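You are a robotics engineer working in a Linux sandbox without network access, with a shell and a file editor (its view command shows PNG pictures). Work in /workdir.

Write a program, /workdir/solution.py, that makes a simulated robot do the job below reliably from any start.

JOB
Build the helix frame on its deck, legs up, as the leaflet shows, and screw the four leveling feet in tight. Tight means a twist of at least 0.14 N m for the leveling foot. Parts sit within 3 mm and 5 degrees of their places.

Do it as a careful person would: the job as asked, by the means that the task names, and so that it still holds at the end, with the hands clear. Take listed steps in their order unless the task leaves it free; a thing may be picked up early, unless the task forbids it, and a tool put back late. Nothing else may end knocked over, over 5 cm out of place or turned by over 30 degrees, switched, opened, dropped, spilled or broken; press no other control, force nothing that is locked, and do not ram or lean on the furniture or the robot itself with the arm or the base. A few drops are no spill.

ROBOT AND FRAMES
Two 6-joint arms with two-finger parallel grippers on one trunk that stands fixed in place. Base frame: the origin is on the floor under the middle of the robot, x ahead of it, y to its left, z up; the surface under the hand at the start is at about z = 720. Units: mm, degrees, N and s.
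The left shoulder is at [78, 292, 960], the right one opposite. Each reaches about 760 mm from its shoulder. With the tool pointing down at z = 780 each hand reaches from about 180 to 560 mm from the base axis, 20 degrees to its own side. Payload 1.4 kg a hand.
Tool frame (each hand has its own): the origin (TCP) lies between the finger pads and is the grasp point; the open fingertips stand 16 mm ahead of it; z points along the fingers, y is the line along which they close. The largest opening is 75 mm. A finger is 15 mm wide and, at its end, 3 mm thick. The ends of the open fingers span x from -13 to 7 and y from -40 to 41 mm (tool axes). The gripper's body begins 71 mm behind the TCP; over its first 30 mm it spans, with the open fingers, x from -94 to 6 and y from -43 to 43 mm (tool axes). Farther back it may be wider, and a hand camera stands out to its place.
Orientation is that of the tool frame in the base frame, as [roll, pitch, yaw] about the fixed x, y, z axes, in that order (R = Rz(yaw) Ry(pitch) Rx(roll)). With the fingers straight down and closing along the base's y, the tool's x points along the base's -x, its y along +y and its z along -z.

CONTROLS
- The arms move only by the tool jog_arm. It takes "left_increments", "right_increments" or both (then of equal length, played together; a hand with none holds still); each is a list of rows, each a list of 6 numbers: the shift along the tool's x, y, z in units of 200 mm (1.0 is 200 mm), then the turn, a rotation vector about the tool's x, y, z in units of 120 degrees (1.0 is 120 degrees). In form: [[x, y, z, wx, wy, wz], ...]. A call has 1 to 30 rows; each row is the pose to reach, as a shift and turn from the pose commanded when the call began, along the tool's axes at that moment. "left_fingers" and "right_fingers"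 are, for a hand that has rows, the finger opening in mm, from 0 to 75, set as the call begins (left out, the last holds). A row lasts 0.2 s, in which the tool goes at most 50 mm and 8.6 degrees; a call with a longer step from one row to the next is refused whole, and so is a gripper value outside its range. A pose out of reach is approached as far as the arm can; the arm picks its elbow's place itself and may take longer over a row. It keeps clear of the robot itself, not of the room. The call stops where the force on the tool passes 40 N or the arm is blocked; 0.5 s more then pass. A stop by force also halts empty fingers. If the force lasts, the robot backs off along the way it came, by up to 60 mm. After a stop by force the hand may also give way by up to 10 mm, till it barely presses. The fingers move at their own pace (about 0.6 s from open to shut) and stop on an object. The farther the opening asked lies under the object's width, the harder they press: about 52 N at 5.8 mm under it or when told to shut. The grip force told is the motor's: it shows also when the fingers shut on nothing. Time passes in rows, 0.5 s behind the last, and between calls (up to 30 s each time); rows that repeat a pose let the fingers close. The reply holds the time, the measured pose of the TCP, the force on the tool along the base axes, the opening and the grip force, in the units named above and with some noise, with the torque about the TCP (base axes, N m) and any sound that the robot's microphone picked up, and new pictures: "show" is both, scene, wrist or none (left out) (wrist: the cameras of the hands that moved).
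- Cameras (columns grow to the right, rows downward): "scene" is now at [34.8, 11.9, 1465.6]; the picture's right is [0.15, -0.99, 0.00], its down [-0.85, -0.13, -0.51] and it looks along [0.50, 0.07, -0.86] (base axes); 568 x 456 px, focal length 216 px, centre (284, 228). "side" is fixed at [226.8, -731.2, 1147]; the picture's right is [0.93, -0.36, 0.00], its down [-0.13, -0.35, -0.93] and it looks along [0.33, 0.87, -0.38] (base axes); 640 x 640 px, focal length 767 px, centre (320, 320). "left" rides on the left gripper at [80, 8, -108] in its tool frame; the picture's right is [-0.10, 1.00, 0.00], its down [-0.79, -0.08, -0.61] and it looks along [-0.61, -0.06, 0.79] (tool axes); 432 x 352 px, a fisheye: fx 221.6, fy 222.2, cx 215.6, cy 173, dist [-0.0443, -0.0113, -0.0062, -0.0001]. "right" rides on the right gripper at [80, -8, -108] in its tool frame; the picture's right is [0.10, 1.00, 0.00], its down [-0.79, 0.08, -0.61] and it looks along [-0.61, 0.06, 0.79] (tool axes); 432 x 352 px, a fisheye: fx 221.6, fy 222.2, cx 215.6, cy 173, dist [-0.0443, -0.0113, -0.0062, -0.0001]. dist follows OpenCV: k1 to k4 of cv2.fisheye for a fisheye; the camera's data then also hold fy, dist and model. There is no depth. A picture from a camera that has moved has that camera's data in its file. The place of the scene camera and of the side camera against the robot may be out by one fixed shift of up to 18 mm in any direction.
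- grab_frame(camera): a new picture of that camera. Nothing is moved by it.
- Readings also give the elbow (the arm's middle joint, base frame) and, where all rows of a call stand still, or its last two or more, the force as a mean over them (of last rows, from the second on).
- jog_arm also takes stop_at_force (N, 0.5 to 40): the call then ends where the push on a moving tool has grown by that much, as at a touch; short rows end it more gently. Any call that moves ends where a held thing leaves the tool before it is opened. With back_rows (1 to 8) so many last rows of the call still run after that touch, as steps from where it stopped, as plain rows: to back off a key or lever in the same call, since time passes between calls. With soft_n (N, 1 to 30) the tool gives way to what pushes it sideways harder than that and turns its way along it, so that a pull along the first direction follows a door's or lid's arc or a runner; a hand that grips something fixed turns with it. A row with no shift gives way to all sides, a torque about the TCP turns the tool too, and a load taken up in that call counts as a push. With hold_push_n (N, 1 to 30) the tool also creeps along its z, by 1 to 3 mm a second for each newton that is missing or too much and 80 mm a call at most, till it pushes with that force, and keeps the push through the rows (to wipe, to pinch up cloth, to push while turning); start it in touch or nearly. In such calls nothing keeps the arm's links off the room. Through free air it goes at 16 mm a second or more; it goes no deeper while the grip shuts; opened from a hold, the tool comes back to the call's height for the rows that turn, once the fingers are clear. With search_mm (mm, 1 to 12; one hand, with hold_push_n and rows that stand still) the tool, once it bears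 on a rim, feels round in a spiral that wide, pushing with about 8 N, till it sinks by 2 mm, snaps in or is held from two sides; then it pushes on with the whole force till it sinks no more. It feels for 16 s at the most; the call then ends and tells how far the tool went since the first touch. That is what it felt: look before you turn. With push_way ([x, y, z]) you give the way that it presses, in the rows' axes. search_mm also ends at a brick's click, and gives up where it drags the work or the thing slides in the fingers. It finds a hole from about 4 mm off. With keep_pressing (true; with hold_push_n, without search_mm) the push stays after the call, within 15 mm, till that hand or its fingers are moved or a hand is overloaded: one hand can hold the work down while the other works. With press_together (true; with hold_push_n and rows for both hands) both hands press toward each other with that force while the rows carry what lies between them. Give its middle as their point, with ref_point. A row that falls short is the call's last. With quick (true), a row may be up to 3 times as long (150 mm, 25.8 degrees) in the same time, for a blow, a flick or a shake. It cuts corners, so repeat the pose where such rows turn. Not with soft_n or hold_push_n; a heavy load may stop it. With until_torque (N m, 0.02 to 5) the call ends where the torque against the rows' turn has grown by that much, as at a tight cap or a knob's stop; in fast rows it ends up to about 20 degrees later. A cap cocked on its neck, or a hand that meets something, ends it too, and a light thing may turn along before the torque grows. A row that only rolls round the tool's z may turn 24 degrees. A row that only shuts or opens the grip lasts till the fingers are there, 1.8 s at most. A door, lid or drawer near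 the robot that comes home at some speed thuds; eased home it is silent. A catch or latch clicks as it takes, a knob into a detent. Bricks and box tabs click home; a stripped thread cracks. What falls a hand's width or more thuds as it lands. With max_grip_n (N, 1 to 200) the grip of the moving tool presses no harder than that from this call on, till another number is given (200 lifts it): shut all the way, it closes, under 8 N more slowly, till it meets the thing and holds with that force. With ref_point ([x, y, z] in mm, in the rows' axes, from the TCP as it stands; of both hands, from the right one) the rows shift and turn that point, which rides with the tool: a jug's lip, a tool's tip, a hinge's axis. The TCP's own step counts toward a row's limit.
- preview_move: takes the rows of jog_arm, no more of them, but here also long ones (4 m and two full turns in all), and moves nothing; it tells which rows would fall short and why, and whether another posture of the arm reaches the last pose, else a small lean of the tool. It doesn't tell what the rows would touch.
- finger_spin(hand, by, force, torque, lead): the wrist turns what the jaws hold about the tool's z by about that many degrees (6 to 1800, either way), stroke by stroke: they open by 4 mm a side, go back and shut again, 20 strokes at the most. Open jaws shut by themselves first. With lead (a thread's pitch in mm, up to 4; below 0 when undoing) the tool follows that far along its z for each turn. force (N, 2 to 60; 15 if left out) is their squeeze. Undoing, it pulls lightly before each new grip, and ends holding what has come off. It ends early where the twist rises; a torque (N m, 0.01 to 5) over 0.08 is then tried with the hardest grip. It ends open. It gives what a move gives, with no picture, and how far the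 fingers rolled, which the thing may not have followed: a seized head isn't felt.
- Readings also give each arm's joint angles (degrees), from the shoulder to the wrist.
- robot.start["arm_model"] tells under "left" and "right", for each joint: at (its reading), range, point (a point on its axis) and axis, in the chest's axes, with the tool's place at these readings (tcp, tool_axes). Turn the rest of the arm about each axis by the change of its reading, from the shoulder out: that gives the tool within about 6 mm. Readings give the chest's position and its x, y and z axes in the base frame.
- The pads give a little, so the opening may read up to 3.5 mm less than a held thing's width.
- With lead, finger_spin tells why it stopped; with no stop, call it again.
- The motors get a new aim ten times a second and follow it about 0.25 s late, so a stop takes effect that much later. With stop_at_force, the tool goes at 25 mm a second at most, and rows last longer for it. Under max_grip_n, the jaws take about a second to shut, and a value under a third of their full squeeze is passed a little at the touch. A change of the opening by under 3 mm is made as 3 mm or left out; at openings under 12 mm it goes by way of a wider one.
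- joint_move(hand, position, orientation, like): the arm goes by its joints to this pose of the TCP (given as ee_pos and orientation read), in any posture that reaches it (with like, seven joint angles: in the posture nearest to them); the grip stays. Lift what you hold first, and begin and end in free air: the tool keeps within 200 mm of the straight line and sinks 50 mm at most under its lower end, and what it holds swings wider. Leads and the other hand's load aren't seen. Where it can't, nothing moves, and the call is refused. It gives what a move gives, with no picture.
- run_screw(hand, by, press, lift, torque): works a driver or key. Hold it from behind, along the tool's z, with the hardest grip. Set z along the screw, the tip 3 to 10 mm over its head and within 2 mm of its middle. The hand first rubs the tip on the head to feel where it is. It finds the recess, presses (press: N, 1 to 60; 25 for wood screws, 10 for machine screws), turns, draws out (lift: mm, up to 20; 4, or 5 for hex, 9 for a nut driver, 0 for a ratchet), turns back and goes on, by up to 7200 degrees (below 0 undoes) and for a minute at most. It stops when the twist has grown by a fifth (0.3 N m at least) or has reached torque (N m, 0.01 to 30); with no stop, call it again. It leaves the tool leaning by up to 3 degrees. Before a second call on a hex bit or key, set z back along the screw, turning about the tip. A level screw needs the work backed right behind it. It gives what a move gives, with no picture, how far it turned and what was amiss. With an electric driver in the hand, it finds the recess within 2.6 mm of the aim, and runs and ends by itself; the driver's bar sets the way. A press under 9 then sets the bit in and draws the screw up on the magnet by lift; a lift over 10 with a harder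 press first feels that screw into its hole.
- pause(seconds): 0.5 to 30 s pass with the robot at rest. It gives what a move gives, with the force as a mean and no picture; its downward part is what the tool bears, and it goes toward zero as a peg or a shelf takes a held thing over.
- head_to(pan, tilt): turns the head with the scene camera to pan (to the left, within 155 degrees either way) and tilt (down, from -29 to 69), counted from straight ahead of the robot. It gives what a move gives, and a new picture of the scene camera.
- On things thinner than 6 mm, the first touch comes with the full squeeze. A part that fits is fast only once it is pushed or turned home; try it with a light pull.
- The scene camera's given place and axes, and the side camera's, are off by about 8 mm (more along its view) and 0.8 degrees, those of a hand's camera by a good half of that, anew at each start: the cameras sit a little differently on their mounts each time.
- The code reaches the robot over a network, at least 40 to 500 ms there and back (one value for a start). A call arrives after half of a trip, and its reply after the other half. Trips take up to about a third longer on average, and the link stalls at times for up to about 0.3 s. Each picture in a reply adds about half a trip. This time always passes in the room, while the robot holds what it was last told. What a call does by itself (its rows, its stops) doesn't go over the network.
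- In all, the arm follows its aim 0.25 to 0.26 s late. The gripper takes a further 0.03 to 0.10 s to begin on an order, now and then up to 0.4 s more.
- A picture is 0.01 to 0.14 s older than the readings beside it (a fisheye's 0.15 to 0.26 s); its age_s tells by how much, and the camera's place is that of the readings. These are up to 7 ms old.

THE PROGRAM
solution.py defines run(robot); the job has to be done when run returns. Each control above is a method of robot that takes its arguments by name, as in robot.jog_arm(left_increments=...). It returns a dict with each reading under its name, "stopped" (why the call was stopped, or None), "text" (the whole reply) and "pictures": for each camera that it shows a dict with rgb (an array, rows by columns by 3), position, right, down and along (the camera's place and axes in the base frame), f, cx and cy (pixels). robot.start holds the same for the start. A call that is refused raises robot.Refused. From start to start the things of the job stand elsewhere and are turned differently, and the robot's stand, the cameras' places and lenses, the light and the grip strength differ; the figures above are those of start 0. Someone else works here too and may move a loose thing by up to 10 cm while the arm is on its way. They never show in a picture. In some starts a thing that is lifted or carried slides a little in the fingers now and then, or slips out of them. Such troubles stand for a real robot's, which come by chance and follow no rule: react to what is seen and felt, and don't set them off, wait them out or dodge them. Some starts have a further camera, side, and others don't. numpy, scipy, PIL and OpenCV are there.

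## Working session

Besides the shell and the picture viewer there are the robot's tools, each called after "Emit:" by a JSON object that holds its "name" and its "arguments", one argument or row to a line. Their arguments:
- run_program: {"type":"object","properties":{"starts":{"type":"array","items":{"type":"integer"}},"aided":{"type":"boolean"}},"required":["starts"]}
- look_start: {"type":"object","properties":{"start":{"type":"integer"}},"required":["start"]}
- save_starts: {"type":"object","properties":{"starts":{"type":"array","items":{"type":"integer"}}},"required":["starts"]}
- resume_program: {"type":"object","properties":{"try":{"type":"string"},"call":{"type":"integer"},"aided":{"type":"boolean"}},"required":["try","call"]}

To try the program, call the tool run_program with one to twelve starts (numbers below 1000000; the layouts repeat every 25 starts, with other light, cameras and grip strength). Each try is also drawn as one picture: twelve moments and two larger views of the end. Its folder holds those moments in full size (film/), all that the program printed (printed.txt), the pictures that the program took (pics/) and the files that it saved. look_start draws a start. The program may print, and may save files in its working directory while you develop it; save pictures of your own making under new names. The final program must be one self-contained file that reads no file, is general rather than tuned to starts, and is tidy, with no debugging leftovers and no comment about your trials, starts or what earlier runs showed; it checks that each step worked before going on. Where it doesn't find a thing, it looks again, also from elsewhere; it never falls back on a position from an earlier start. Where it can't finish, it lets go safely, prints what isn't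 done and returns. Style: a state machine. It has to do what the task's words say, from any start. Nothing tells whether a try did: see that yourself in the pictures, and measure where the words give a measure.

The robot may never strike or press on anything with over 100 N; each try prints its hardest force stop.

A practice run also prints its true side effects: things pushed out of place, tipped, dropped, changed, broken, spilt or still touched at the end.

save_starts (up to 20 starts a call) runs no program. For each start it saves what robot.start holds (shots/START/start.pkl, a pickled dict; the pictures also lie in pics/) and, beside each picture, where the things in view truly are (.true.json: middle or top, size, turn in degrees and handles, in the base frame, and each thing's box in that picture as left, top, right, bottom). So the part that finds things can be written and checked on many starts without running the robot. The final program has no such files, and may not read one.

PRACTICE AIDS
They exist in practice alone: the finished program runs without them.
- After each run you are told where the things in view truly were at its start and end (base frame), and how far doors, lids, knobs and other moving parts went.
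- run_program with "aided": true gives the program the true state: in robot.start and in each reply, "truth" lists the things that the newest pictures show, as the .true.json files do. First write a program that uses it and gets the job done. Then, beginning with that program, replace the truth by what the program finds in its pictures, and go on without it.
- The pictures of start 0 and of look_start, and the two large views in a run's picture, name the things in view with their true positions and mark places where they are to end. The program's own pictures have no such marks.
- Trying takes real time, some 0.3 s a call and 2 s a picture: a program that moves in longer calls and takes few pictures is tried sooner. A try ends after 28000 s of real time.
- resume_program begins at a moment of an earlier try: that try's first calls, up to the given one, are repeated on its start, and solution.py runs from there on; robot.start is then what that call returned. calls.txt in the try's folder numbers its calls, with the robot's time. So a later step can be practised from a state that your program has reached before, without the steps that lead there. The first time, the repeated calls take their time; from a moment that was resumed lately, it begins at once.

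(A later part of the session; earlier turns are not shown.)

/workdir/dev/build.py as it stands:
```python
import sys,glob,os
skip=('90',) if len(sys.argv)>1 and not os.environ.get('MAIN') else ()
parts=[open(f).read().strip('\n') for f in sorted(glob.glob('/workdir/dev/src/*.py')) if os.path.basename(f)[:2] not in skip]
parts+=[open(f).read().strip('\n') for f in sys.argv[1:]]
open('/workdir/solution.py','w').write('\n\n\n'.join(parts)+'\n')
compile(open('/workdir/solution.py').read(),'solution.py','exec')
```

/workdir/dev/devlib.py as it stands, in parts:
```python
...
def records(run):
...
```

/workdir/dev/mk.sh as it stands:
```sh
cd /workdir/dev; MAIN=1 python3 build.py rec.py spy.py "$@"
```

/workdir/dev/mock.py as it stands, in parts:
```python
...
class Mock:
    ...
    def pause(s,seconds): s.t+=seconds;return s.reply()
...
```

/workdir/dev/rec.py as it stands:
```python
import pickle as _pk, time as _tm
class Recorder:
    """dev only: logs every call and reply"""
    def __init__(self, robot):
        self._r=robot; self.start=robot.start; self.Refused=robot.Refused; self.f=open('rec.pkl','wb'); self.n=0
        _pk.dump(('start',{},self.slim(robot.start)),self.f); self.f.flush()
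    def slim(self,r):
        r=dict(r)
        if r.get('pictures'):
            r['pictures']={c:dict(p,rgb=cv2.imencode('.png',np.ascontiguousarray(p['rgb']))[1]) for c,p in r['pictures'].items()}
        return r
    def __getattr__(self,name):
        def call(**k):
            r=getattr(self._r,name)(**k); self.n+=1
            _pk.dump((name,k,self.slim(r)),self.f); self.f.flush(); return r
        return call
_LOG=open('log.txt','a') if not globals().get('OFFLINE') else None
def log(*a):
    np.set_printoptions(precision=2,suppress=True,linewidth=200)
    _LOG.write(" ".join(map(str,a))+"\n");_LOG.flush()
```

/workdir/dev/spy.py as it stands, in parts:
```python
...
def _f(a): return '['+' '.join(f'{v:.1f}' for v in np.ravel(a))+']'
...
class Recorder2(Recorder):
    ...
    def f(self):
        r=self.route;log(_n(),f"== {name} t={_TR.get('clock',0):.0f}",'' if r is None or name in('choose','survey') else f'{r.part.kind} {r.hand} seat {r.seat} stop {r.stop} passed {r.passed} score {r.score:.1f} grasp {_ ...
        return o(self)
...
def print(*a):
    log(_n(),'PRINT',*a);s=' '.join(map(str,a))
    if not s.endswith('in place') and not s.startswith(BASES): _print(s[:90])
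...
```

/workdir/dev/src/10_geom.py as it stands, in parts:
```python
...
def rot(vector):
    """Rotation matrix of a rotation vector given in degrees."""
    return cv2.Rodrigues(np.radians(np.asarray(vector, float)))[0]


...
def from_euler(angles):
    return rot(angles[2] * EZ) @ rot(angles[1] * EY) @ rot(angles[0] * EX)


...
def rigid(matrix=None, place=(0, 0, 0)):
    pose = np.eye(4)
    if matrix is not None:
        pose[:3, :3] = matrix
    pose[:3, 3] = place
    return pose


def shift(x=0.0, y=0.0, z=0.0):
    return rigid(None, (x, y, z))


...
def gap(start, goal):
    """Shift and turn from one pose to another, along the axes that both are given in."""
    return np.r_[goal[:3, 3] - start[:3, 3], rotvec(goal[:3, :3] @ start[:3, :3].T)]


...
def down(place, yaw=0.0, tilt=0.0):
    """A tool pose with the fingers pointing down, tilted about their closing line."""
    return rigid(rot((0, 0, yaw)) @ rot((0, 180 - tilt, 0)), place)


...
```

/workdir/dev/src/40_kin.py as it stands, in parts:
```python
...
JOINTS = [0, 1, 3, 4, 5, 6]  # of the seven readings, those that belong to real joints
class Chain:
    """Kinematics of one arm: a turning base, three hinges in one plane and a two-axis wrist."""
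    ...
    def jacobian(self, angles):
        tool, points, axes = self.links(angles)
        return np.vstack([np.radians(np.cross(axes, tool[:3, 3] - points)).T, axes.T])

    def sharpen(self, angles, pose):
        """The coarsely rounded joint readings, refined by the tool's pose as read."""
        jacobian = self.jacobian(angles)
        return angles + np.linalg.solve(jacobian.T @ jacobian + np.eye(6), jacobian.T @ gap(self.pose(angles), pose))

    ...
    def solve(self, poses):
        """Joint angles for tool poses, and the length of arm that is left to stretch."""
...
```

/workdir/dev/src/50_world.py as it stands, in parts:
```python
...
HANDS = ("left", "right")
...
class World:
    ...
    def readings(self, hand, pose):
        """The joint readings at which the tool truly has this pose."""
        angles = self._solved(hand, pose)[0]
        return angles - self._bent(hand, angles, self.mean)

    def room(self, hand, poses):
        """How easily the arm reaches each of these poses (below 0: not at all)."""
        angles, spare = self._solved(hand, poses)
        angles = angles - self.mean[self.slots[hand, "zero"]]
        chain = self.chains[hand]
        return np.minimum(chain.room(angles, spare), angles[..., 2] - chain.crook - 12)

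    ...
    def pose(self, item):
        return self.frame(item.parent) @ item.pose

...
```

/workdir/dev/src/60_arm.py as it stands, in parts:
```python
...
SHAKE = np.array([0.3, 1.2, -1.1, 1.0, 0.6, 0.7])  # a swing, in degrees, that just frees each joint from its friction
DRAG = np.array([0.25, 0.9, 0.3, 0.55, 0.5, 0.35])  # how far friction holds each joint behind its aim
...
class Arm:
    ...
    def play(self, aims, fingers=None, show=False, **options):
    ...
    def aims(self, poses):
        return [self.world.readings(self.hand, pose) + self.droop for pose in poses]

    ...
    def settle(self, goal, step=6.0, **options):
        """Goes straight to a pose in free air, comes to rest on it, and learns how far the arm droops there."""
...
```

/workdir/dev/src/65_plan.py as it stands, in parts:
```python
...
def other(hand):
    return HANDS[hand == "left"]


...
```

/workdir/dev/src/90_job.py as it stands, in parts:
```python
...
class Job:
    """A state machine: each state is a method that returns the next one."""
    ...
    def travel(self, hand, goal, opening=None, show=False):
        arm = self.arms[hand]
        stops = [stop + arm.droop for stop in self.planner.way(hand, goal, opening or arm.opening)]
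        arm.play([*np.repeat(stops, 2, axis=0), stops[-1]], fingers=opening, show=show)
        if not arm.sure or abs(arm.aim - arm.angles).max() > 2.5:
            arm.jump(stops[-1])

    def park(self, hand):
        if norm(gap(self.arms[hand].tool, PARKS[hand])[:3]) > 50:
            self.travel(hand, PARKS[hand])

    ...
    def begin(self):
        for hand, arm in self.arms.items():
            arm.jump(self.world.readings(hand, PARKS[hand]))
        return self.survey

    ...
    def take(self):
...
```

View /tmp/a.png

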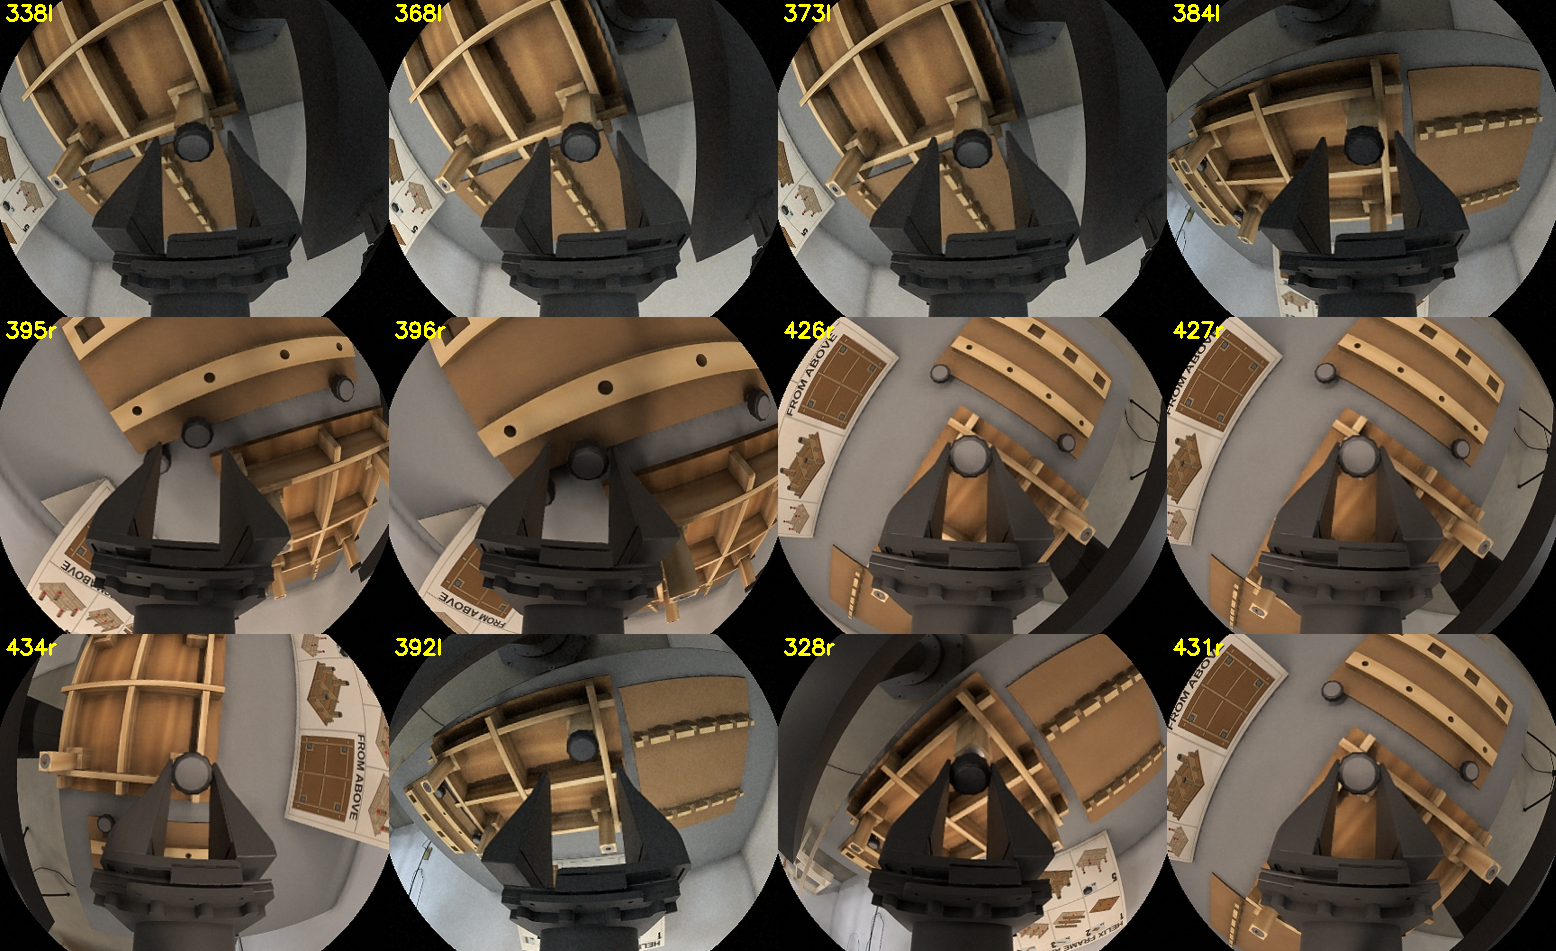

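```bash
cd /workdir/dev; python3 - <<'E'
from rp import *
R=records('/workdir/runs/013_start6')
for n in list(range(393,400))+list(range(367,384)):
    nm,k,r=R[n];h='right' if n>390 else 'left'
    print(n,nm,len(k.get(h+'_increments',[])),k.get(h+'_fingers'),r.get(h+'_ee_pos'),r.get(h+'_orientation'),r.get(h+'_contact_force'),r.get(h+'_opening'),r.get(h+'_grasp_force'),[ (t['centre'],t['yaw']) for t in r.get('truth',[]) if 'foot' in t['name'] and t['centre'][2]>800 and r.get('pictures')])
E
cd ../runs/013_start11; grep -v fit_foot log.txt | sed -e 's/ inn \[[^]]*\]//' | cut -c1-150 | awk '/== take/{f=1} f' | grep -v "== choose" | head -120
```

```text
393 jog_arm 0 None [276.9, -395.4, 984.3] [-178.3, -0.5, -178.8] [-0.2, -0.6, -0.2] 44.3 0.1 []
394 joint_move 0 None [276.9, -395.4, 984.3] [-178.3, -0.5, -178.8] [-0.5, 0.5, -0.5] 44.3 0.0 []
395 jog_arm 12 46.0 [487.3, -212.5, 801.2] [-178.3, -0.2, -119.4] [-2.3, -0.1, 0.3] 44.3 0.0 [([287.0, 131.0, 830.0], 101.0)]
396 jog_arm 22 None [489.4, -209.9, 754.2] [-178.3, -2.2, -119.1] [-0.8, 0.1, 0.7] 44.3 0.0 [([287.0, 131.0, 830.0], 101.0)]
397 jog_arm 14 None [489.2, -209.5, 754.4] [-178.4, -2.3, -118.8] [1.8, 0.6, -0.6] 44.3 0.0 []
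398 jog_arm 3 46.0 [489.1, -210.2, 754.1] [-178.5, -2.3, -118.9] [-0.6, -0.6, -1.0] 44.3 0.1 []
399 jog_arm 8 None [492.6, -213.0, 790.2] [-178.4, -2.7, -119.0] [2.3, 0.0, -0.6] 44.3 0.1 []
367 jog_arm 3 50.0 [271.1, 113.3, 859.1] [176.7, -3.3, 19.7] [-0.7, 0.7, -0.3] 50.4 0.1 []
368 jog_arm 25 None [270.3, 115.8, 853.6] [-175.8, 0.6, -105.6] [-1.1, 0.8, -0.3] 50.4 0.0 [([272.0, 126.0, 830.0], 143.0)]
369 jog_arm 3 0.0 [270.5, 115.7, 853.7] [-175.8, 0.5, -105.7] [0.0, 1.4, 0.6] 28.1 11.3 []
370 jog_arm 9 None [262.2, 119.9, 850.6] [178.5, 1.8, 135.1] [0.5, 1.9, 1.1] 26.9 12.5 []
371 jog_arm 9 None [272.6, 127.3, 857.1] [175.7, -3.0, 71.6] [-0.2, 1.0, -0.2] 0.8 0.1 []
372 jog_arm 3 50.0 [271.9, 124.5, 857.6] [175.5, -2.4, 71.3] [0.0, 1.6, 0.5] 50.4 0.1 []
373 jog_arm 26 None [269.9, 110.7, 852.6] [-175.8, -0.3, -105.7] [0.0, -0.9, 1.5] 50.4 0.1 [([272.0, 127.0, 830.0], 106.0)]
374 jog_arm 14 None [269.9, 110.3, 853.6] [-176.0, -0.4, -105.7] [1.1, 0.0, 0.0] 50.4 0.0 []
375 jog_arm 3 0.0 [270.0, 110.5, 853.6] [-176.0, -0.4, -105.7] [-0.3, -0.3, 0.2] 28.3 10.7 []
376 jog_arm 9 None [252.5, 124.5, 852.3] [179.1, -0.7, 144.4] [-1.0, -0.2, 0.2] 0.0 0.1 []
377 jog_arm 10 None [272.6, 120.3, 856.2] [178.3, -4.6, 20.1] [-0.8, 1.8, 2.0] 0.0 0.2 []
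378 jog_arm 3 50.0 [266.2, 142.4, 857.8] [-176.6, -5.4, 20.8] [-2.9, 3.7, 4.2] 49.1 0.0 []
379 jog_arm 25 None [274.0, 114.0, 852.0] [-175.3, 0.5, -105.8] [-2.6, 1.4, -1.4] 49.6 0.1 [([285.0, 129.0, 830.0], 103.0)]
380 jog_arm 16 None [287.2, 118.0, 851.9] [-175.1, 1.0, -106.3] [-0.7, 0.0, -0.3] 49.6 0.0 []
381 jog_arm 3 0.0 [287.3, 118.0, 852.0] [-175.0, 1.0, -106.3] [-0.3, 0.8, 0.6] 28.6 14.8 []
382 jog_arm 9 None [280.3, 119.6, 849.9] [177.8, 3.4, 136.3] [1.1, 0.5, 2.7] 28.3 14.1 []
383 jog_arm 3 50.0 [281.5, 119.1, 851.4] [177.6, 3.8, 136.3] [1.0, -0.4, 0.0] 50.4 0.0 []
18 == take t=52 long joist left seat 2 stop 2 passed False score 13.9 grasp [0.3 0.0 -0.9 -40.0 0.0 -10.0]
20 look l  ok 0.98/1048 | long joist 0.95/137 d[0.0 -0.0 0.0 -0.0 0.0 -0.0] T est-true [2.1 -0.5 0.5] z751 tilt 0/0
21 look l  ok 0.94/735 | long joist 0.79/88 d[-0.0 -0.1 -0.0 0.0 -0.0 -0.0] T est-true [2.1 -0.6 0.5] z751 tilt 0/0
22   clasp True 8.3 err [-0.4 0.0 -1.0 0.2 0.1 -0.0]
23 == bring t=70 
25 look l + ok 0.99/348 | long joist 0.99/126 d[-0.5 -0.0 -0.4 0.0 0.2 -0.0] T est-true [-0.0 -0.4 0.5] z819 tilt 1/1
25 == seat t=74 
26 look l  ok 0.96/329 | long joist 0.97/41 d[0.0 -0.0 0.0 0.0 -0.2 -0.0] T est-true [0.4 0.1 0.0] z786 tilt 0/0
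26   misfit [-1.2 1.2 40.6 -1.2 1.4 40.4] F [-3.6 3.3 -1.3]
27   misfit [1.1 4.7 28.2 1.1 3.9 28.0] F [-2.1 1.0 -0.1]
28   misfit [-2.3 1.3 21.0 -2.3 1.1 20.7] F [-1.1 -0.5 -0.5]
29 look l  ok 0.97/279
29   misfit [-2.1 -1.0 14.6 -2.1 -1.0 14.0] F [-1.4 1.7 -0.9]
30   misfit [2.7 2.3 6.2 2.7 2.0 6.9] F [-4.6 4.6 -0.3]
31   misfit [2.2 2.1 6.8 2.1 1.3 8.8] F [0.1 -1.1 0.5]
32   misfit [3.5 4.0 6.7 3.5 3.8 8.2] F [2.1 -0.1 1.8]
33 look l  ok 0.96/263
33   misfit [4.1 3.5 7.1 4.1 2.6 8.6] F [2.1 -0.1 1.8]
34 PRINT the long joist didn't go home
34 == bring t=114 
36 look l + ok 0.99/348 | long joist 0.95/125 d[0.4 0.0 -0.1 0.0 -0.0 -0.1] T est-true [0.1 -0.4 -0.3] z814 tilt 1/1
36 == seat t=115 
37 look l  ok 0.96/324 | long joist 0.89/41 d[-0.0 -0.0 0.1 0.0 -0.2 0.0] T est-true [0.6 -0.9 1.9] z779 tilt 1/1
37   misfit [-1.2 1.4 35.8 -1.2 1.5 35.1] F [4.8 -3.8 -1.0]
38   misfit [-1.7 1.8 26.8 -1.7 1.3 26.9] F [-0.5 0.3 0.0]
39 look l  ok 0.95/265
39   misfit [-0.4 0.6 18.0 -0.4 0.7 18.0] F [1.0 -0.5 -0.6]
40   misfit [2.3 4.1 6.5 2.3 3.4 7.7] F [0.1 0.7 1.9]
41   misfit [2.5 1.4 6.1 2.5 1.0 7.3] F [-4.3 3.5 1.4]
42   misfit [2.5 2.8 6.5 2.5 2.4 7.4] F [-1.6 1.7 -0.1]
43 look l  ok 0.97/264
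43   misfit [2.9 3.4 7.0 2.9 2.7 7.8] F [-1.6 1.7 -0.1]
44 PRINT the long joist didn't go home
44 == bring t=148 
46 look l + ok 0.99/358 | long joist 0.97/129 d[-0.4 -0.0 0.3 0.0 -0.0 -0.0] T est-true [0.4 -0.8 0.1] z805 tilt 1/1
46 == seat t=149 
47 look l  ok 0.99/331 | long joist 0.98/44 d[0.0 -0.0 0.1 0.0 -0.2 0.0] T est-true [0.4 -0.3 0.1] z795 tilt 0/1
47   misfit [1.4 4.4 49.2 1.4 4.6 50.1] F [-4.7 3.2 -0.6]
48 look l  ok 0.98/282
48   misfit [-0.2 3.2 41.7 -0.2 3.3 41.4] F [0.5 -1.2 0.0]
49   misfit [-1.0 1.1 23.8 -1.0 0.7 23.9] F [-1.6 0.6 -0.2]
50 look l  ok 0.95/270
50   misfit [-1.8 -0.4 13.4 -1.8 0.1 12.8] F [2.3 -1.3 -0.8]
51   misfit [4.0 7.1 6.4 4.0 6.1 8.3] F [0.4 -1.5 2.8]
52   misfit [2.1 2.8 6.6 2.1 1.8 7.9] F [0.0 0.6 0.8]
53   misfit [3.1 1.7 5.9 3.1 0.9 7.8] F [-3.3 2.5 1.3]
54 look l  ok 0.96/270
54   misfit [4.2 0.8 6.8 4.2 -0.3 8.9] F [-3.3 2.5 1.3]
55 PRINT the long joist didn't go home
55 == bring t=186 
57 look l + ok 0.99/362 | long joist 0.95/124 d[0.4 0.0 1.5 0.0 -0.3 -0.0] T est-true [-0.7 -0.4 0.7] z816 tilt 1/1
57 == seat t=187 
58 look l  ok 0.97/330 | long joist 0.91/40 d[0.0 -0.0 -0.3 0.0 -0.2 0.0] T est-true [-1.8 -0.1 -0.9] z787 tilt 0/0
58   misfit [2.2 3.6 40.4 2.2 3.0 40.8] F [-3.5 1.7 -1.2]
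59   misfit [-0.7 3.0 25.1 -0.7 2.4 25.2] F [-0.1 0.1 -1.1]
60 look l  ok 0.96/264
60   misfit [-0.3 0.9 16.7 -0.3 1.1 16.7] F [-2.1 0.8 -1.0]
61   misfit [-0.3 0.8 0.5 -0.3 0.7 0.9] F [-3.7 2.7 -0.3]
63 look l  ok 0.94/260
63   misfit [0.9 0.4 1.0 0.9 0.1 1.7] F [-4.7 3.9 1.0]
63 == let_go t=204 
66 look l  ok 0.96/566 | long joist 0.99/145 d[-0.1 0.1 0.8 -0.0 0.3 -0.2] T est-true [0.1 0.3 1.3] z745 tilt 0/0
66   misfit [-0.4 0.3 1.2 -0.4 -0.1 0.5] F 
66 PRINT long joist 3 is in place
66 == take t=211 long joist left seat 1 stop 1 passed False score 16.0 grasp [0.0 0.0 -1.0 -30.0 0.0 -10.0]
67 look l  ok 0.95/1118 | long joist 1.00/118 d[0.0 -0.1 0.0 -0.0 0.0 -0.1] T est-true [0.5 -0.2 0.5] z751 tilt 0/0
68 look l  ok 0.93/781 | long joist 0.67/69 d[0.0 0.0 0.0 -0.0 0.0 0.0] T est-true [0.5 -0.3 0.5] z751 tilt 0/0
69   clasp True 8.5 err [0.8 0.2 0.4 -0.0 -0.3 -0.1]
70 == bring t=225 
72 look l + ok 0.95/358 | long joist 0.99/97 d[-0.5 0.0 -0.0 0.0 -0.1 -0.1] T est-true [-0.7 0.4 0.8] z815 tilt 0/0
72 == seat t=230 
73 look l  ok 0.91/192 | long joist 0.91/35 d[-0.0 0.0 0.2 -0.0 0.1 -0.0] T est-true [-1.6 1.9 -0.5] z760 tilt 0/0
73   misfit [0.1 -0.7 14.0 0.1 -0.6 14.1] F [-1.1 2.5 -1.1]
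74   misfit [0.5 1.9 6.4 0.5 1.1 7.1] F [-0.3 1.5 2.0]
75   misfit [0.0 -0.5 0.4 0.0 -0.9 0.8] F [-1.7 2.4 0.6]
77 look l  ok 0.85/171
77   misfit [-0.3 -0.0 0.6 -0.3 -0.5 0.5] F [2.1 -5.1 3.4]
77 == let_go t=247 
80 look l  ok 0.95/460 | long joist 1.00/59 d[-0.0 -0.3 0.6 -0.0 0.1 -0.2] T est-true [0.7 0.0 1.1] z745 tilt 0/0
80   misfit [-0.1 -0.1 0.7 -0.1 -0.5 0.5] F 
80 PRINT long joist 2 is in place
80 == take t=253 long joist left seat 0 stop 0 passed False score 16.3 grasp [0.0 0.0 -1.0 -20.0 0.0 -10.0]
81 look l  ok 0.95/1177 | long joist 0.99/155 d[0.0 -0.0 0.0 -0.0 -0.0 -0.1] T est-true [1.4 -0.1 0.5] z751 tilt 0/0
82 look l  ok 0.90/740 | long joist 0.68/71 d[-0.0 -0.0 -0.0 0.0 -0.0 -0.0] T est-true [1.2 -0.0 0.5] z751 tilt 0/0
84   clasp True 8.3 err [0.3 -0.0 2.5 0.0 -0.1 0.3]
85 == bring t=271 
87 look l + ok 0.82/193 | long joist 0.77/66 d[-2.6 -0.0 -2.2 0.0 0.4 0.0] T est-true [0.7 1.4 -1.1] z814 tilt 0/0
87 == seat t=275 
88 look l  ok 0.74/183 | long joist 0.53/27 d[-0.0 -0.0 0.2 -0.0 0.0 -0.0] T est-true [0.1 2.4 -0.2] z782 tilt 1/1
88   misfit [-2.7 -4.9 36.9 -2.7 -5.2 35.6] F [-0.3 0.0 -1.0]
89   misfit [-2.3 -4.6 21.1 -2.3 -5.3 21.2] F [-0.3 2.3 -0.8]
90 look l  ok 0.62/84
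90   misfit [-0.1 -0.4 15.2 -0.1 -1.1 15.4] F [-0.1 -0.7 -0.4]
91   misfit [1.5 1.1 5.7 1.5 0.4 6.9] F [-1.0 3.8 -0.1]
92   misfit [-1.3 0.2 -0.3 -1.3 -0.1 0.1] F [0.9 -0.8 -0.9]
94 look l  ok 0.71/79
94   misfit [-1.2 0.0 -1.6 -1.2 -0.2 -0.3] F [-1.8 2.4 0.7]
94 == let_go t=299 
97 look l  ok 0.90/385 | long joist 0.99/80 d[0.0 -0.4 1.1 -0.0 0.2 -0.1] T est-true [0.6 1.1 1.6] z745 tilt 0/0
97   misfit [-0.2 -0.3 1.3 -0.2 -0.5 0.9] F 
97 PRINT long joist 1 is in place
97 == take t=306 cross joist left seat 2 stop 2 passed True score 5.0 grasp [0.6 0.0 -0.8 -110.0 0.0 -10.0]
98 look l  ok 0.96/406 | cross joist 1.00/92 d[-0.4 0.0 0.0 -0.0 -0.0 0.0] T est-true [3.2 -0.8 0.0] z755 tilt 0/0
99 look l  ok 0.77/124 | cross joist 0.00/0 d[0.0 0.0 0.0 0.0 0.0 0.0] T est-true [3.2 -0.8 0.0] z755 tilt 0/0
100   clasp True 8.3 err [0.8 1.6 -0.3 0.1 -0.1 0.2]
101 == hand_over t=320 
105 look r + ok 0.87/541 | cross joist 0.99/189 d[4.4 0.7 0.9 -0.2 -0.8 -0.1] T est-true [1.5 -2.4 -0.1] z891 tilt 3/3
106 look r  ok 0.82/524 | cross joist 0.81/84 d[0.5 0.0 1.0 -0.1 -0.1 0.1] T est-true [1.7 -3.2 1.5] z891 tilt 3/3
108   clasp True 8.1 err [0.4 -1.8 0.8 -0.2 0.2 -0.2]
111 == bring t=353 
113 look r + ok 0.73/487 | cross joist 0.45/39 d[-2.2 0.0 1.0 0.0 1.8 -0.0] T est-true [0.1 1.2 2.1] z815 tilt 0/1
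113 == seat t=356 
114 look r  ok 0.73/424 | cross joist 0.50/22 d[-0.1 -0.0 -0.1 -0.0 0.0 -0.0] T est-true [0.2 0.6 1.2] z796 tilt 1/0
114   misfit [3.2 -2.8 47.9 1.7 -2.8 48.5] F [2.3 1.3 0.0]
115   misfit [2.6 -1.6 35.1 0.0 -1.5 40.3] F [-1.7 -0.8 0.1]
116   misfit [1.5 0.4 32.1 -1.0 0.6 39.4] F [0.8 0.4 0.4]
117   misfit [2.8 0.4 31.7 -0.4 0.6 39.6] F [1.4 1.0 0.0]
118 look r  ok 0.73/327
118   misfit [2.5 0.8 31.8 0.1 1.0 39.8] F [1.4 1.0 0.0]
119 PRINT the cross joist didn't go home
```

```bash
cd /workdir/dev; cat > aims.py <<'E'
from rp import *
def track(R):
    """per call: hand, commanded joint rows, joints before and after"""
    s=R[0][2];ch={h:Chain(s['arm_model'][h],np.array(s['chest position'])) for h in HANDS};P={};out=[]
    def q(r,h): return ch[h].sharpen(np.array(r[h+'_joint angles'])[JOINTS],rigid(from_euler(r[h+'_orientation']),r[h+'_ee_pos']))
    def ik(h,T):
        a=ch[h].solve(T)[0]
        for _ in range(2): a=a+np.linalg.solve(ch[h].jacobian(a),gap(ch[h].pose(a),T))
        return a
    last={h:q(s,h) for h in HANDS}
    for n,(nm,k,r) in enumerate(R):
        if nm=='joint_move': P[k['hand']]=rigid(from_euler(k['orientation']),k['position'])
        if nm=='jog_arm':
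            for h in HANDS:
                if h+'_increments' in k:
                    T=[P[h]@rigid(rot(np.array(x[3:])*120),np.array(x[:3])*200) for x in k[h+'_increments']];P[h]=T[-1]
                    out.append(dict(n=n,h=h,aims=np.array([ik(h,t) for t in T]),before=last[h],after=q(r,h),k=k,r=r,ch=ch[h]))
                    if r['stopped']: P[h]=ch[h].pose(q(r,h))
        if 'left_ee_pos' in r: last={h:q(r,h) for h in HANDS}
    return out
if __name__=='__main__':
    R=records('/workdir/runs/'+sys.argv[1]);a,b=int(sys.argv[2]),int(sys.argv[3])
    for c in track(R):
        if a<=c['n']<=b:
            A=c['aims'];sw=abs(np.diff(A[:,1],2)).max() if len(A)>2 else 0
            print(c['n'],c['h'][0],len(A),'shk' if sw>2 else '   ','q',c['after'].round(0),'lag',(A[-1]-c['after']).round(2),'mv',(c['after']-c['before']).round(1))
E
python3 aims.py 013_start11 19 63
```

```text
19 r 16 shk q [-20.   0. 103.  73.  91. -19.] lag [ 0.06 -0.16 -0.09  0.89 -0.47  0.76] mv [-81.  -37.1  14.3  23.4   1.    8.4]
20 l 8 shk q [ 14.  23. 111.  25.  90.  15.] lag [-0.08  0.31  0.43 -0.24  0.49 -0.03] mv [ 17.2  24.5   4.4 -49.1   3.6  15.1]
21 l 28 shk q [ 14.  33. 116.  11.  91.  15.] lag [ 0.1  -0.22  0.    0.04 -0.06  0.06] mv [ -0.1  10.    5.  -14.    0.9  -0.2]
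22 l 3     q [ 14.  33. 116.  11.  91.  15.] lag [ 0.1  -0.23 -0.01  0.04 -0.06  0.06] mv [ 0.  0.  0. -0. -0.  0.]
23 l 14 shk q [ 14.  24. 112.  24.  91.  15.] lag [ 0.07 -0.41 -0.85  0.65  0.16  0.24] mv [-0.  -9.  -4.  13.4 -0.2 -0.2]
24 l 17 shk q [ 40.  58.  50.  56.  72. -44.] lag [ 0.21  0.87 -0.36  0.04 -0.75 -0.47] mv [ 25.6  34.7 -61.5  31.4 -18.9 -59.3]
26 l 20 shk q [ 40.  62.  51.  52.  71. -45.] lag [ 0.09 -0.06 -0.56  0.1  -0.15 -0.08] mv [-0.1  3.5  0.9 -3.4 -1.3 -0.5]
27 l 13 shk q [ 40.  64.  51.  51.  71. -46.] lag [-0.03 -0.37  0.99 -0.97 -0.18  0.39] mv [ 0.   1.7 -0.5 -1.4  0.2 -0.5]
28 l 29 shk q [ 40.  62.  55.  48.  71. -45.] lag [-0.01  0.74 -2.68  1.63 -0.26  0.06] mv [-0.  -1.1  3.9 -2.8  0.1  0.3]
29 l 14 shk q [ 40.  63.  55.  48.  71. -45.] lag [ 0.09 -0.18 -0.33 -0.19 -0.06  0.01] mv [ 0.2  0.6  0.2 -0.5 -0.1  0.3]
30 l 13 shk q [ 40.  64.  56.  45.  71. -45.] lag [-0.09  0.47 -0.07 -0.09 -0.32  0.06] mv [ 0.2  0.7  0.6 -2.5  0.2  0.1]
31 l 29 shk q [ 40.  63.  58.  44.  71. -45.] lag [ 0.08  1.57 -1.94  1.19  0.12  0.34] mv [-0.2 -1.1  2.  -1.5 -0.4 -0.3]
32 l 29 shk q [ 40.  64.  56.  45.  71. -45.] lag [ 0.03  0.72 -0.27  0.34 -0.13  0.12] mv [ 0.1  0.8 -1.6  0.8  0.3  0.2]
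34 l 18 shk q [ 40.  60.  51.  54.  71. -45.] lag [ 0.14 -0.13 -1.2   0.55 -0.12  0.29] mv [-0.1 -3.9 -5.3  9.5  0.1 -0.3]
35 l 3     q [ 40.  60.  49.  56.  71. -45.] lag [ 0.08 -0.1  -0.34  0.4  -0.11  0.47] mv [-0.1  0.1 -1.6  1.9 -0.   0.1]
37 l 20 shk q [ 40.  63.  51.  53.  71. -45.] lag [-0.11 -0.68 -0.83  0.45 -0.2  -0.05] mv [-0.2  2.9  1.9 -3.6 -0.1  0.2]
38 l 13 shk q [ 40.  63.  53.  50.  71. -45.] lag [ 0.11  0.31 -1.22  0.01  0.18  0.25] mv [-0.1  0.   2.  -2.3 -0.2 -0.3]
39 l 16 shk q [ 40.  63.  55.  48.  71. -45.] lag [-0.02  0.01 -0.48  0.07 -0.13 -0.  ] mv [ 0.4  0.1  1.8 -2.4  0.4  0.5]
40 l 13 shk q [ 40.  64.  56.  45.  71. -45.] lag [-0.    0.73 -0.86  0.69 -0.34  0.37] mv [ 0.   0.9  1.  -2.8  0.1 -0.4]
41 l 29 shk q [ 40.  63.  56.  45.  71. -45.] lag [-0.14  1.07 -1.4   0.77 -0.2   0.09] mv [ 0.1 -0.3  0.7 -0.3 -0.1  0.3]
42 l 29 shk q [ 40.  64.  55.  46.  71. -45.] lag [-0.05  0.46 -0.09 -0.16 -0.22  0.17] mv [-0.1  0.6 -1.3  0.9  0.  -0.1]
44 l 18 shk q [ 40.  60.  50.  55.  71. -45.] lag [-0.   -0.44 -1.79  0.7   0.02  0.04] mv [ 0.  -3.7 -5.1  9.7 -0.1 -0. ]
45 l 3     q [ 40.  60.  50.  56.  71. -45.] lag [-0.1  -0.74 -1.15  0.75  0.02  0.18] mv [ 0.  -0.  -0.3  0.6 -0.   0.2]
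47 l 18 shk q [ 40.  62.  50.  54.  71. -45.] lag [ 0.08  0.26  0.2  -0.63 -0.2  -0.03] mv [-0.4  1.4 -0.2 -2.2  0.  -0. ]
48 l 16 shk q [ 40.  63.  50.  54.  71. -45.] lag [-0.03 -0.2   0.2  -0.56 -0.11 -0.13] mv [ 0.   0.9 -0.1 -0.1  0.1  0. ]
49 l 13 shk q [ 40.  62.  54.  49.  71. -45.] lag [-0.09  0.84 -2.22  1.01 -0.11  0.03] mv [ 0.1 -0.   4.3 -4.5  0.  -0.1]
50 l 16 shk q [ 40.  64.  54.  48.  72. -44.] lag [ 0.03 -0.48  0.18 -0.52 -0.09 -0.2 ] mv [ 0.2  1.1  0.2 -0.9  0.1  0.5]
51 l 13 shk q [ 40.  64.  54.  46.  71. -45.] lag [ 0.19  0.    0.99 -0.26 -0.03  0.54] mv [-0.   0.8  0.2 -2.7 -0.1 -0.7]
52 l 29 shk q [ 40.  63.  56.  45.  72. -45.] lag [-0.03  1.06 -0.82  0.24 -0.21  0.37] mv [ 0.2 -1.   1.9 -0.7  0.2  0.2]
53 l 29 shk q [ 40.  63.  56.  45.  71. -45.] lag [-0.05  1.1  -1.06  0.52  0.14  0.16] mv [ 0.  -0.1  0.3 -0.3 -0.3  0.2]
55 l 18 shk q [ 40.  59.  51.  54.  71. -45.] lag [ 0.07 -0.39 -0.57  0.12  0.04  0.11] mv [-0.  -3.8 -5.4  9.5 -0.1 -0.2]
56 l 3     q [ 40.  59.  49.  56.  71. -45.] lag [-0.21  0.35 -0.67  0.5   0.13  0.14] mv [ 0.1 -0.  -1.9  2.1  0.2  0.2]
58 l 20 shk q [ 40.  63.  48.  54.  72. -45.] lag [-0.15 -0.86  1.24 -0.85 -0.09  0.12] mv [-0.2  3.9 -1.  -2.   0.3 -0.2]
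59 l 13 shk q [ 40.  63.  51.  51.  72. -45.] lag [ 0.01  0.35 -1.19  0.29 -0.1   0.2 ] mv [-0.1  0.2  3.3 -3.3  0.1 -0.2]
60 l 16 shk q [ 40.  64.  53.  49.  72. -44.] lag [-0.02 -0.11 -0.3  -0.21 -0.2  -0.16] mv [ 0.3  0.1  1.9 -2.   0.2  0.6]
61 l 13 shk q [ 40.  64.  56.  46.  72. -45.] lag [ 0.05  0.33 -1.    0.45 -0.24 -0.01] mv [ 0.   0.9  2.1 -3.3  0.1 -0.1]
62 l 5 shk q [ 40.  64.  56.  45.  72. -45.] lag [ 0.04  1.09 -0.92 -0.26 -0.12  0.02] mv [ 0.  -0.1  0.3 -0.3 -0.1 -0. ]
```

```bash
cd /workdir/dev; cat > t21.py <<'E'
from aims import *
for run in ('013_start0','013_start6','013_start11'):
    C=track(records('/workdir/runs/'+run))
    for h in HANDS:
        L=[];T=[];Q=[]
        for c in C:
            if c['h']!=h or c['r']['stopped']: continue
            J=c['ch'].jacobian(c['after']);W=np.r_[np.array(c['r'][h+'_contact_force'])/1000*57.3,c['r'][h+'_torque']]
            L.append(c['aims'][-1]-c['after']);T.append(-J.T@W);Q.append(c['after'])
        L,T,Q=map(np.array,(L,T,Q));ok=(Q[:,2]>70)&(abs(Q[:,4]-90)<50)
        fit=[np.polyfit(L[ok,j],T[ok,j],1) for j in range(6)]
        print(run,h,ok.sum(),'K',np.array([f[0] for f in fit]),'bias',np.array([-f[1]/f[0] for f in fit]),'r',np.array([np.corrcoef(L[ok,j],T[ok,j])[0,1] for j in range(6)]))
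        if h=='left' and run.endswith('11'):
            K=np.array([f[0] for f in fit])
            for l,t,q in list(zip(L,T,Q))[18:34]: print(q[2].round(),l[1:4],(t/K)[1:4])
print(C[0]['ch'].crook,C[0]['ch'].upper,C[0]['ch'].fore,C[0]['ch'].wrist,C[0]['ch'].centre)
E
python3 t21.py
```

```text
013_start0 left 70 K [0.19 0.13 0.71 0.14 0.04 0.09] bias [ 0.03  1.06 -0.11  0.89  0.01  0.13] r [0.17 0.19 0.59 0.2  0.1  0.42]
013_start0 right 91 K [0.1  0.28 0.72 0.02 0.09 0.02] bias [ 0.09  0.26  0.01 12.7  -0.21  0.95] r [0.07 0.35 0.59 0.02 0.26 0.12]
013_start6 left 171 K [ 0.39 -0.11  0.98  0.06  0.04  0.11] bias [-0.06 -1.14 -0.01  2.81  0.26  0.1 ] r [ 0.33 -0.19  0.7   0.09  0.12  0.76]
013_start6 right 216 K [ 0.15 -0.07  0.58 -0.15  0.04  0.02] bias [ 0.06 -0.7   0.12 -0.36 -0.26  0.48] r [ 0.21 -0.16  0.57 -0.17  0.19  0.11]
013_start11 left 32 K [ 0.03 -0.15  0.57 -0.08 -0.04  0.02] bias [-0.13 -0.71 -0.17  0.15 -0.32  0.51] r [ 0.02 -0.2   0.53 -0.07 -0.16  0.08]
53.0 [ 0.31 -1.22  0.01] [ 0.71 -0.31  1.84]
55.0 [ 0.01 -0.48  0.07] [ 0.96  0.23 -2.67]
56.0 [ 0.73 -0.86  0.69] [-5.54  0.58  1.28]
56.0 [ 1.07 -1.4   0.77] [ 2.12 -2.28 15.87]
55.0 [ 0.46 -0.09 -0.16] [ 3.36 -1.31  7.17]
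50.0 [-0.44 -1.79  0.7 ] [ 9.54 -2.69 12.24]
50.0 [-0.74 -1.15  0.75] [ 3.61 -0.5   0.12]
50.0 [ 0.26  0.2  -0.63] [ 7.54 -2.97 17.15]
50.0 [-0.2   0.2  -0.56] [-1.12  0.54 -3.35]
54.0 [ 0.84 -2.22  1.01] [ 3.   -1.04  5.79]
54.0 [-0.48  0.18 -0.52] [-0.39  0.97 -7.45]
54.0 [ 0.    0.99 -0.26] [-10.57   1.85  -3.7 ]
56.0 [ 1.06 -0.82  0.24] [-2.09  0.14  1.14]
56.0 [ 1.1  -1.06  0.52] [ 1.07 -1.67 12.4 ]
51.0 [-0.39 -0.57  0.12] [ 0.03  0.91 -7.77]
49.0 [ 0.35 -0.67  0.5 ] [ 5.15 -1.74  9.2 ]
013_start11 right 47 K [-0.04 -0.06 -0.01  0.01 -0.01  0.04] bias [-0.35  0.72  9.37 -2.46  0.56 -0.78] r [-0.06 -0.22 -0.01  0.08 -0.06  0.32]
13.757662539662258 264.0473820645799 252.17047805006825 74.01512612229953 [ -44.      0.01 -166.36]
```

```bash
cd /workdir/dev; cat > exp8.py <<'E'
def run(robot):
    job=Job(Recorder2(robot));W=job.world;job.begin()
    for hand,goals in (('left',[((450,-60,840),-90,20),((450,-130,900),-50,20),((400,150,860),0,0),((300,150,900),60,0)]),('right',[((440,130,900),50,30),((520,-300,900),-30,0)])):
        arm=job.arms[hand];job.park(other(hand))
        edge={1:DRAG*0.8,-1:DRAG*0.8}
        def err(g): return _f(gap(g,arm.tool))+' lag'+str((arm.aim-arm.angles).round(2))
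        def creep(g,n=4):
            for it in range(n):
                e=W.readings(hand,g)-arm.angles;s=np.sign(e);lag=arm.aim-arm.angles
                need=abs(e)>0.025
                want=np.where(need,np.where(s>0,edge[1],-edge[-1]),lag);q0=arm.angles
                aim=q0+e*need+want
                arm.play([(arm.aim+aim)/2,aim,aim])
                mv=(arm.angles-q0)*s;lag=(arm.aim-arm.angles)*s
                for j in range(6):
                    if need[j]: edge[int(s[j])][j]=lag[j]+(0.1 if mv[j]<0.015 else 0)
                log('   creep',err(g),'mv',(arm.angles-q0).round(2))
        for p,yaw,tilt in goals:
            g=down(p,yaw,tilt)
            if W.room(hand,g)<3: log('skip',p);continue
            log('goal',hand,p,W.readings(hand,g).round(),'room %.0f'%W.room(hand,g))
            job.travel(hand,shift(z=30)@g);arm.settle(g);log(' settle',err(g))
            arm.take(job.robot.pause(seconds=1));log(' pause ',err(g))
            edge={1:DRAG*0.8,-1:DRAG*0.8};creep(g)
            for k in (1,2):
                g2=shift(z=-8*k)@g;d=W.readings(hand,g2)-arm.angles;lag=arm.aim-arm.angles
                want=np.where(abs(d)>0.03,np.where(d>0,edge[1],-edge[-1]),lag)
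                arm.play([arm.angles+d*f+want for f in (0,.25,.5,.75,1,1)]);log(' led   ',err(g2))
            arm.take(job.robot.pause(seconds=1));log(' pause ',err(g2))
            for name,vec,rep in (('std',SHAKE,1),('slow',SHAKE,2),('same',abs(SHAKE),1),('alt',SHAKE*[1,1,-1,-1,1,1],1)):
                arm.play(arm.aims([shift(5,5,20)@g]*2))
                a=arm.aims([g])[0];sizes=np.linspace(1.6,0.5,14//rep)
                arm.play([a+vec*s*(-1)**i for i,s in enumerate(sizes) for _ in range(rep)]+[a]);log(' '+name.ljust(6),err(g))
E
sh mk.sh exp8.py
```

```text
(no output)
```

Emit:
{"name": "run_program", "arguments": {
  "starts": [11,6]
}}

```text
start 11: the program ran to its end; ended at 167 s after 76 calls; force stops 0; side effects: none; picture: runs/014_start11/film.png
truly, at the start (base frame, mm): frame deck middle [472.0, -101.0, 740.0], turned -89.0 degrees; long joist middle [470.0, 198.0, 751.0], turned -1.0 degrees; cross joist middle [473.0, 324.0, 755.0], turned -1.0 degrees; long joist middle [470.0, 156.0, 751.0], turned -1.0 degrees; cross joist middle [472.0, 282.0, 755.0], turned -1.0 degrees; long joist middle [469.0, 114.0, 751.0], turned -1.0 degrees; cross joist middle [471.0, 240.0, 755.0], turned -1.0 degrees; frame leg middle [298.0, -476.0, 776.0], turned -80.0 degrees; frame leg middle [367.0, -465.0, 776.0], turned -80.0 degrees; frame leg middle [436.0, -453.0, 776.0], turned -80.0 degrees; frame leg middle [505.0, -441.0, 776.0], turned -80.0 degrees; leveling foot middle [341.0, -397.0, 739.0], turned -88.0 degrees; leveling foot middle [402.0, -328.0, 739.0], turned 158.0 degrees; leveling foot middle [330.0, -314.0, 733.0], turned 178.0 degrees; leveling foot middle [476.0, -399.0, 739.0], turned 79.0 degrees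; leg rack middle [393.0, -409.0, 731.0], turned -80.0 degrees
truly, at the end (base frame, mm): frame deck middle [472.0, -101.0, 740.0], turned -89.0 degrees; long joist middle [470.0, 198.0, 751.0], turned -1.0 degrees; cross joist middle [473.0, 324.0, 755.0], turned -1.0 degrees; long joist middle [470.0, 156.0, 751.0], turned -1.0 degrees; cross joist middle [472.0, 282.0, 755.0], turned -1.0 degrees; long joist middle [469.0, 114.0, 751.0], turned -1.0 degrees; cross joist middle [471.0, 240.0, 755.0], turned -1.0 degrees; frame leg middle [298.0, -476.0, 776.0], turned -80.0 degrees; frame leg middle [367.0, -465.0, 776.0], turned -80.0 degrees; frame leg middle [436.0, -453.0, 776.0], turned -80.0 degrees; frame leg middle [505.0, -441.0, 776.0], turned -80.0 degrees; leveling foot middle [341.0, -397.0, 739.0], turned -88.0 degrees; leveling foot middle [402.0, -328.0, 739.0], turned 158.0 degrees; leveling foot middle [330.0, -314.0, 733.0], turned 178.0 degrees; leveling foot middle [476.0, -399.0, 739.0], turned 79.0 degrees; joist rack middle [471.0, 219.0, 734.0], turned -91.0 degrees

start 6: the program ran to its end; ended at 165 s after 75 calls; force stops 0; side effects: none; picture: runs/014_start6/film.png
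truly, at the start (base frame, mm): frame deck middle [447.0, 3.0, 740.0], turned -91.0 degrees; long joist middle [433.0, 293.0, 751.0], turned 1.0 degrees; cross joist middle [431.0, 419.0, 755.0], turned 1.0 degrees; long joist middle [434.0, 251.0, 751.0], turned 1.0 degrees; cross joist middle [432.0, 377.0, 755.0], turned 1.0 degrees; long joist middle [435.0, 209.0, 751.0], turned 1.0 degrees; cross joist middle [433.0, 335.0, 755.0], turned 1.0 degrees; frame leg middle [311.0, -347.0, 776.0], turned -91.0 degrees; frame leg middle [381.0, -348.0, 776.0], turned -91.0 degrees; frame leg middle [451.0, -350.0, 776.0], turned -91.0 degrees; frame leg middle [521.0, -352.0, 776.0], turned -91.0 degrees; leveling foot middle [331.0, -297.0, 739.0], turned -134.0 degrees; leveling foot middle [324.0, -202.0, 739.0], turned 55.0 degrees; leveling foot middle [538.0, -193.0, 733.0], turned -175.0 degrees; leveling foot middle [485.0, -208.0, 739.0], turned 142.0 degrees; leg rack middle [418.0, -299.0, 731.0], turned -91.0 degrees
truly, at the end (base frame, mm): frame deck middle [447.0, 3.0, 740.0], turned -91.0 degrees; long joist middle [433.0, 293.0, 751.0], turned 1.0 degrees; cross joist middle [431.0, 419.0, 755.0], turned 1.0 degrees; long joist middle [434.0, 251.0, 751.0], turned 1.0 degrees; cross joist middle [432.0, 377.0, 755.0], turned 1.0 degrees; long joist middle [435.0, 209.0, 751.0], turned 1.0 degrees; cross joist middle [433.0, 335.0, 755.0], turned 1.0 degrees; frame leg middle [311.0, -347.0, 776.0], turned -91.0 degrees; frame leg middle [381.0, -348.0, 776.0], turned -91.0 degrees; frame leg middle [451.0, -350.0, 776.0], turned -91.0 degrees; frame leg middle [521.0, -352.0, 776.0], turned -91.0 degrees; leveling foot middle [331.0, -297.0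, 739.0], turned -134.0 degrees; leveling foot middle [324.0, -202.0, 739.0], turned 55.0 degrees; leveling foot middle [538.0, -193.0, 733.0], turned -175.0 degrees; leveling foot middle [485.0, -208.0, 739.0], turned 142.0 degrees; joist rack middle [433.0, 314.0, 734.0], turned -89.0 degrees
```

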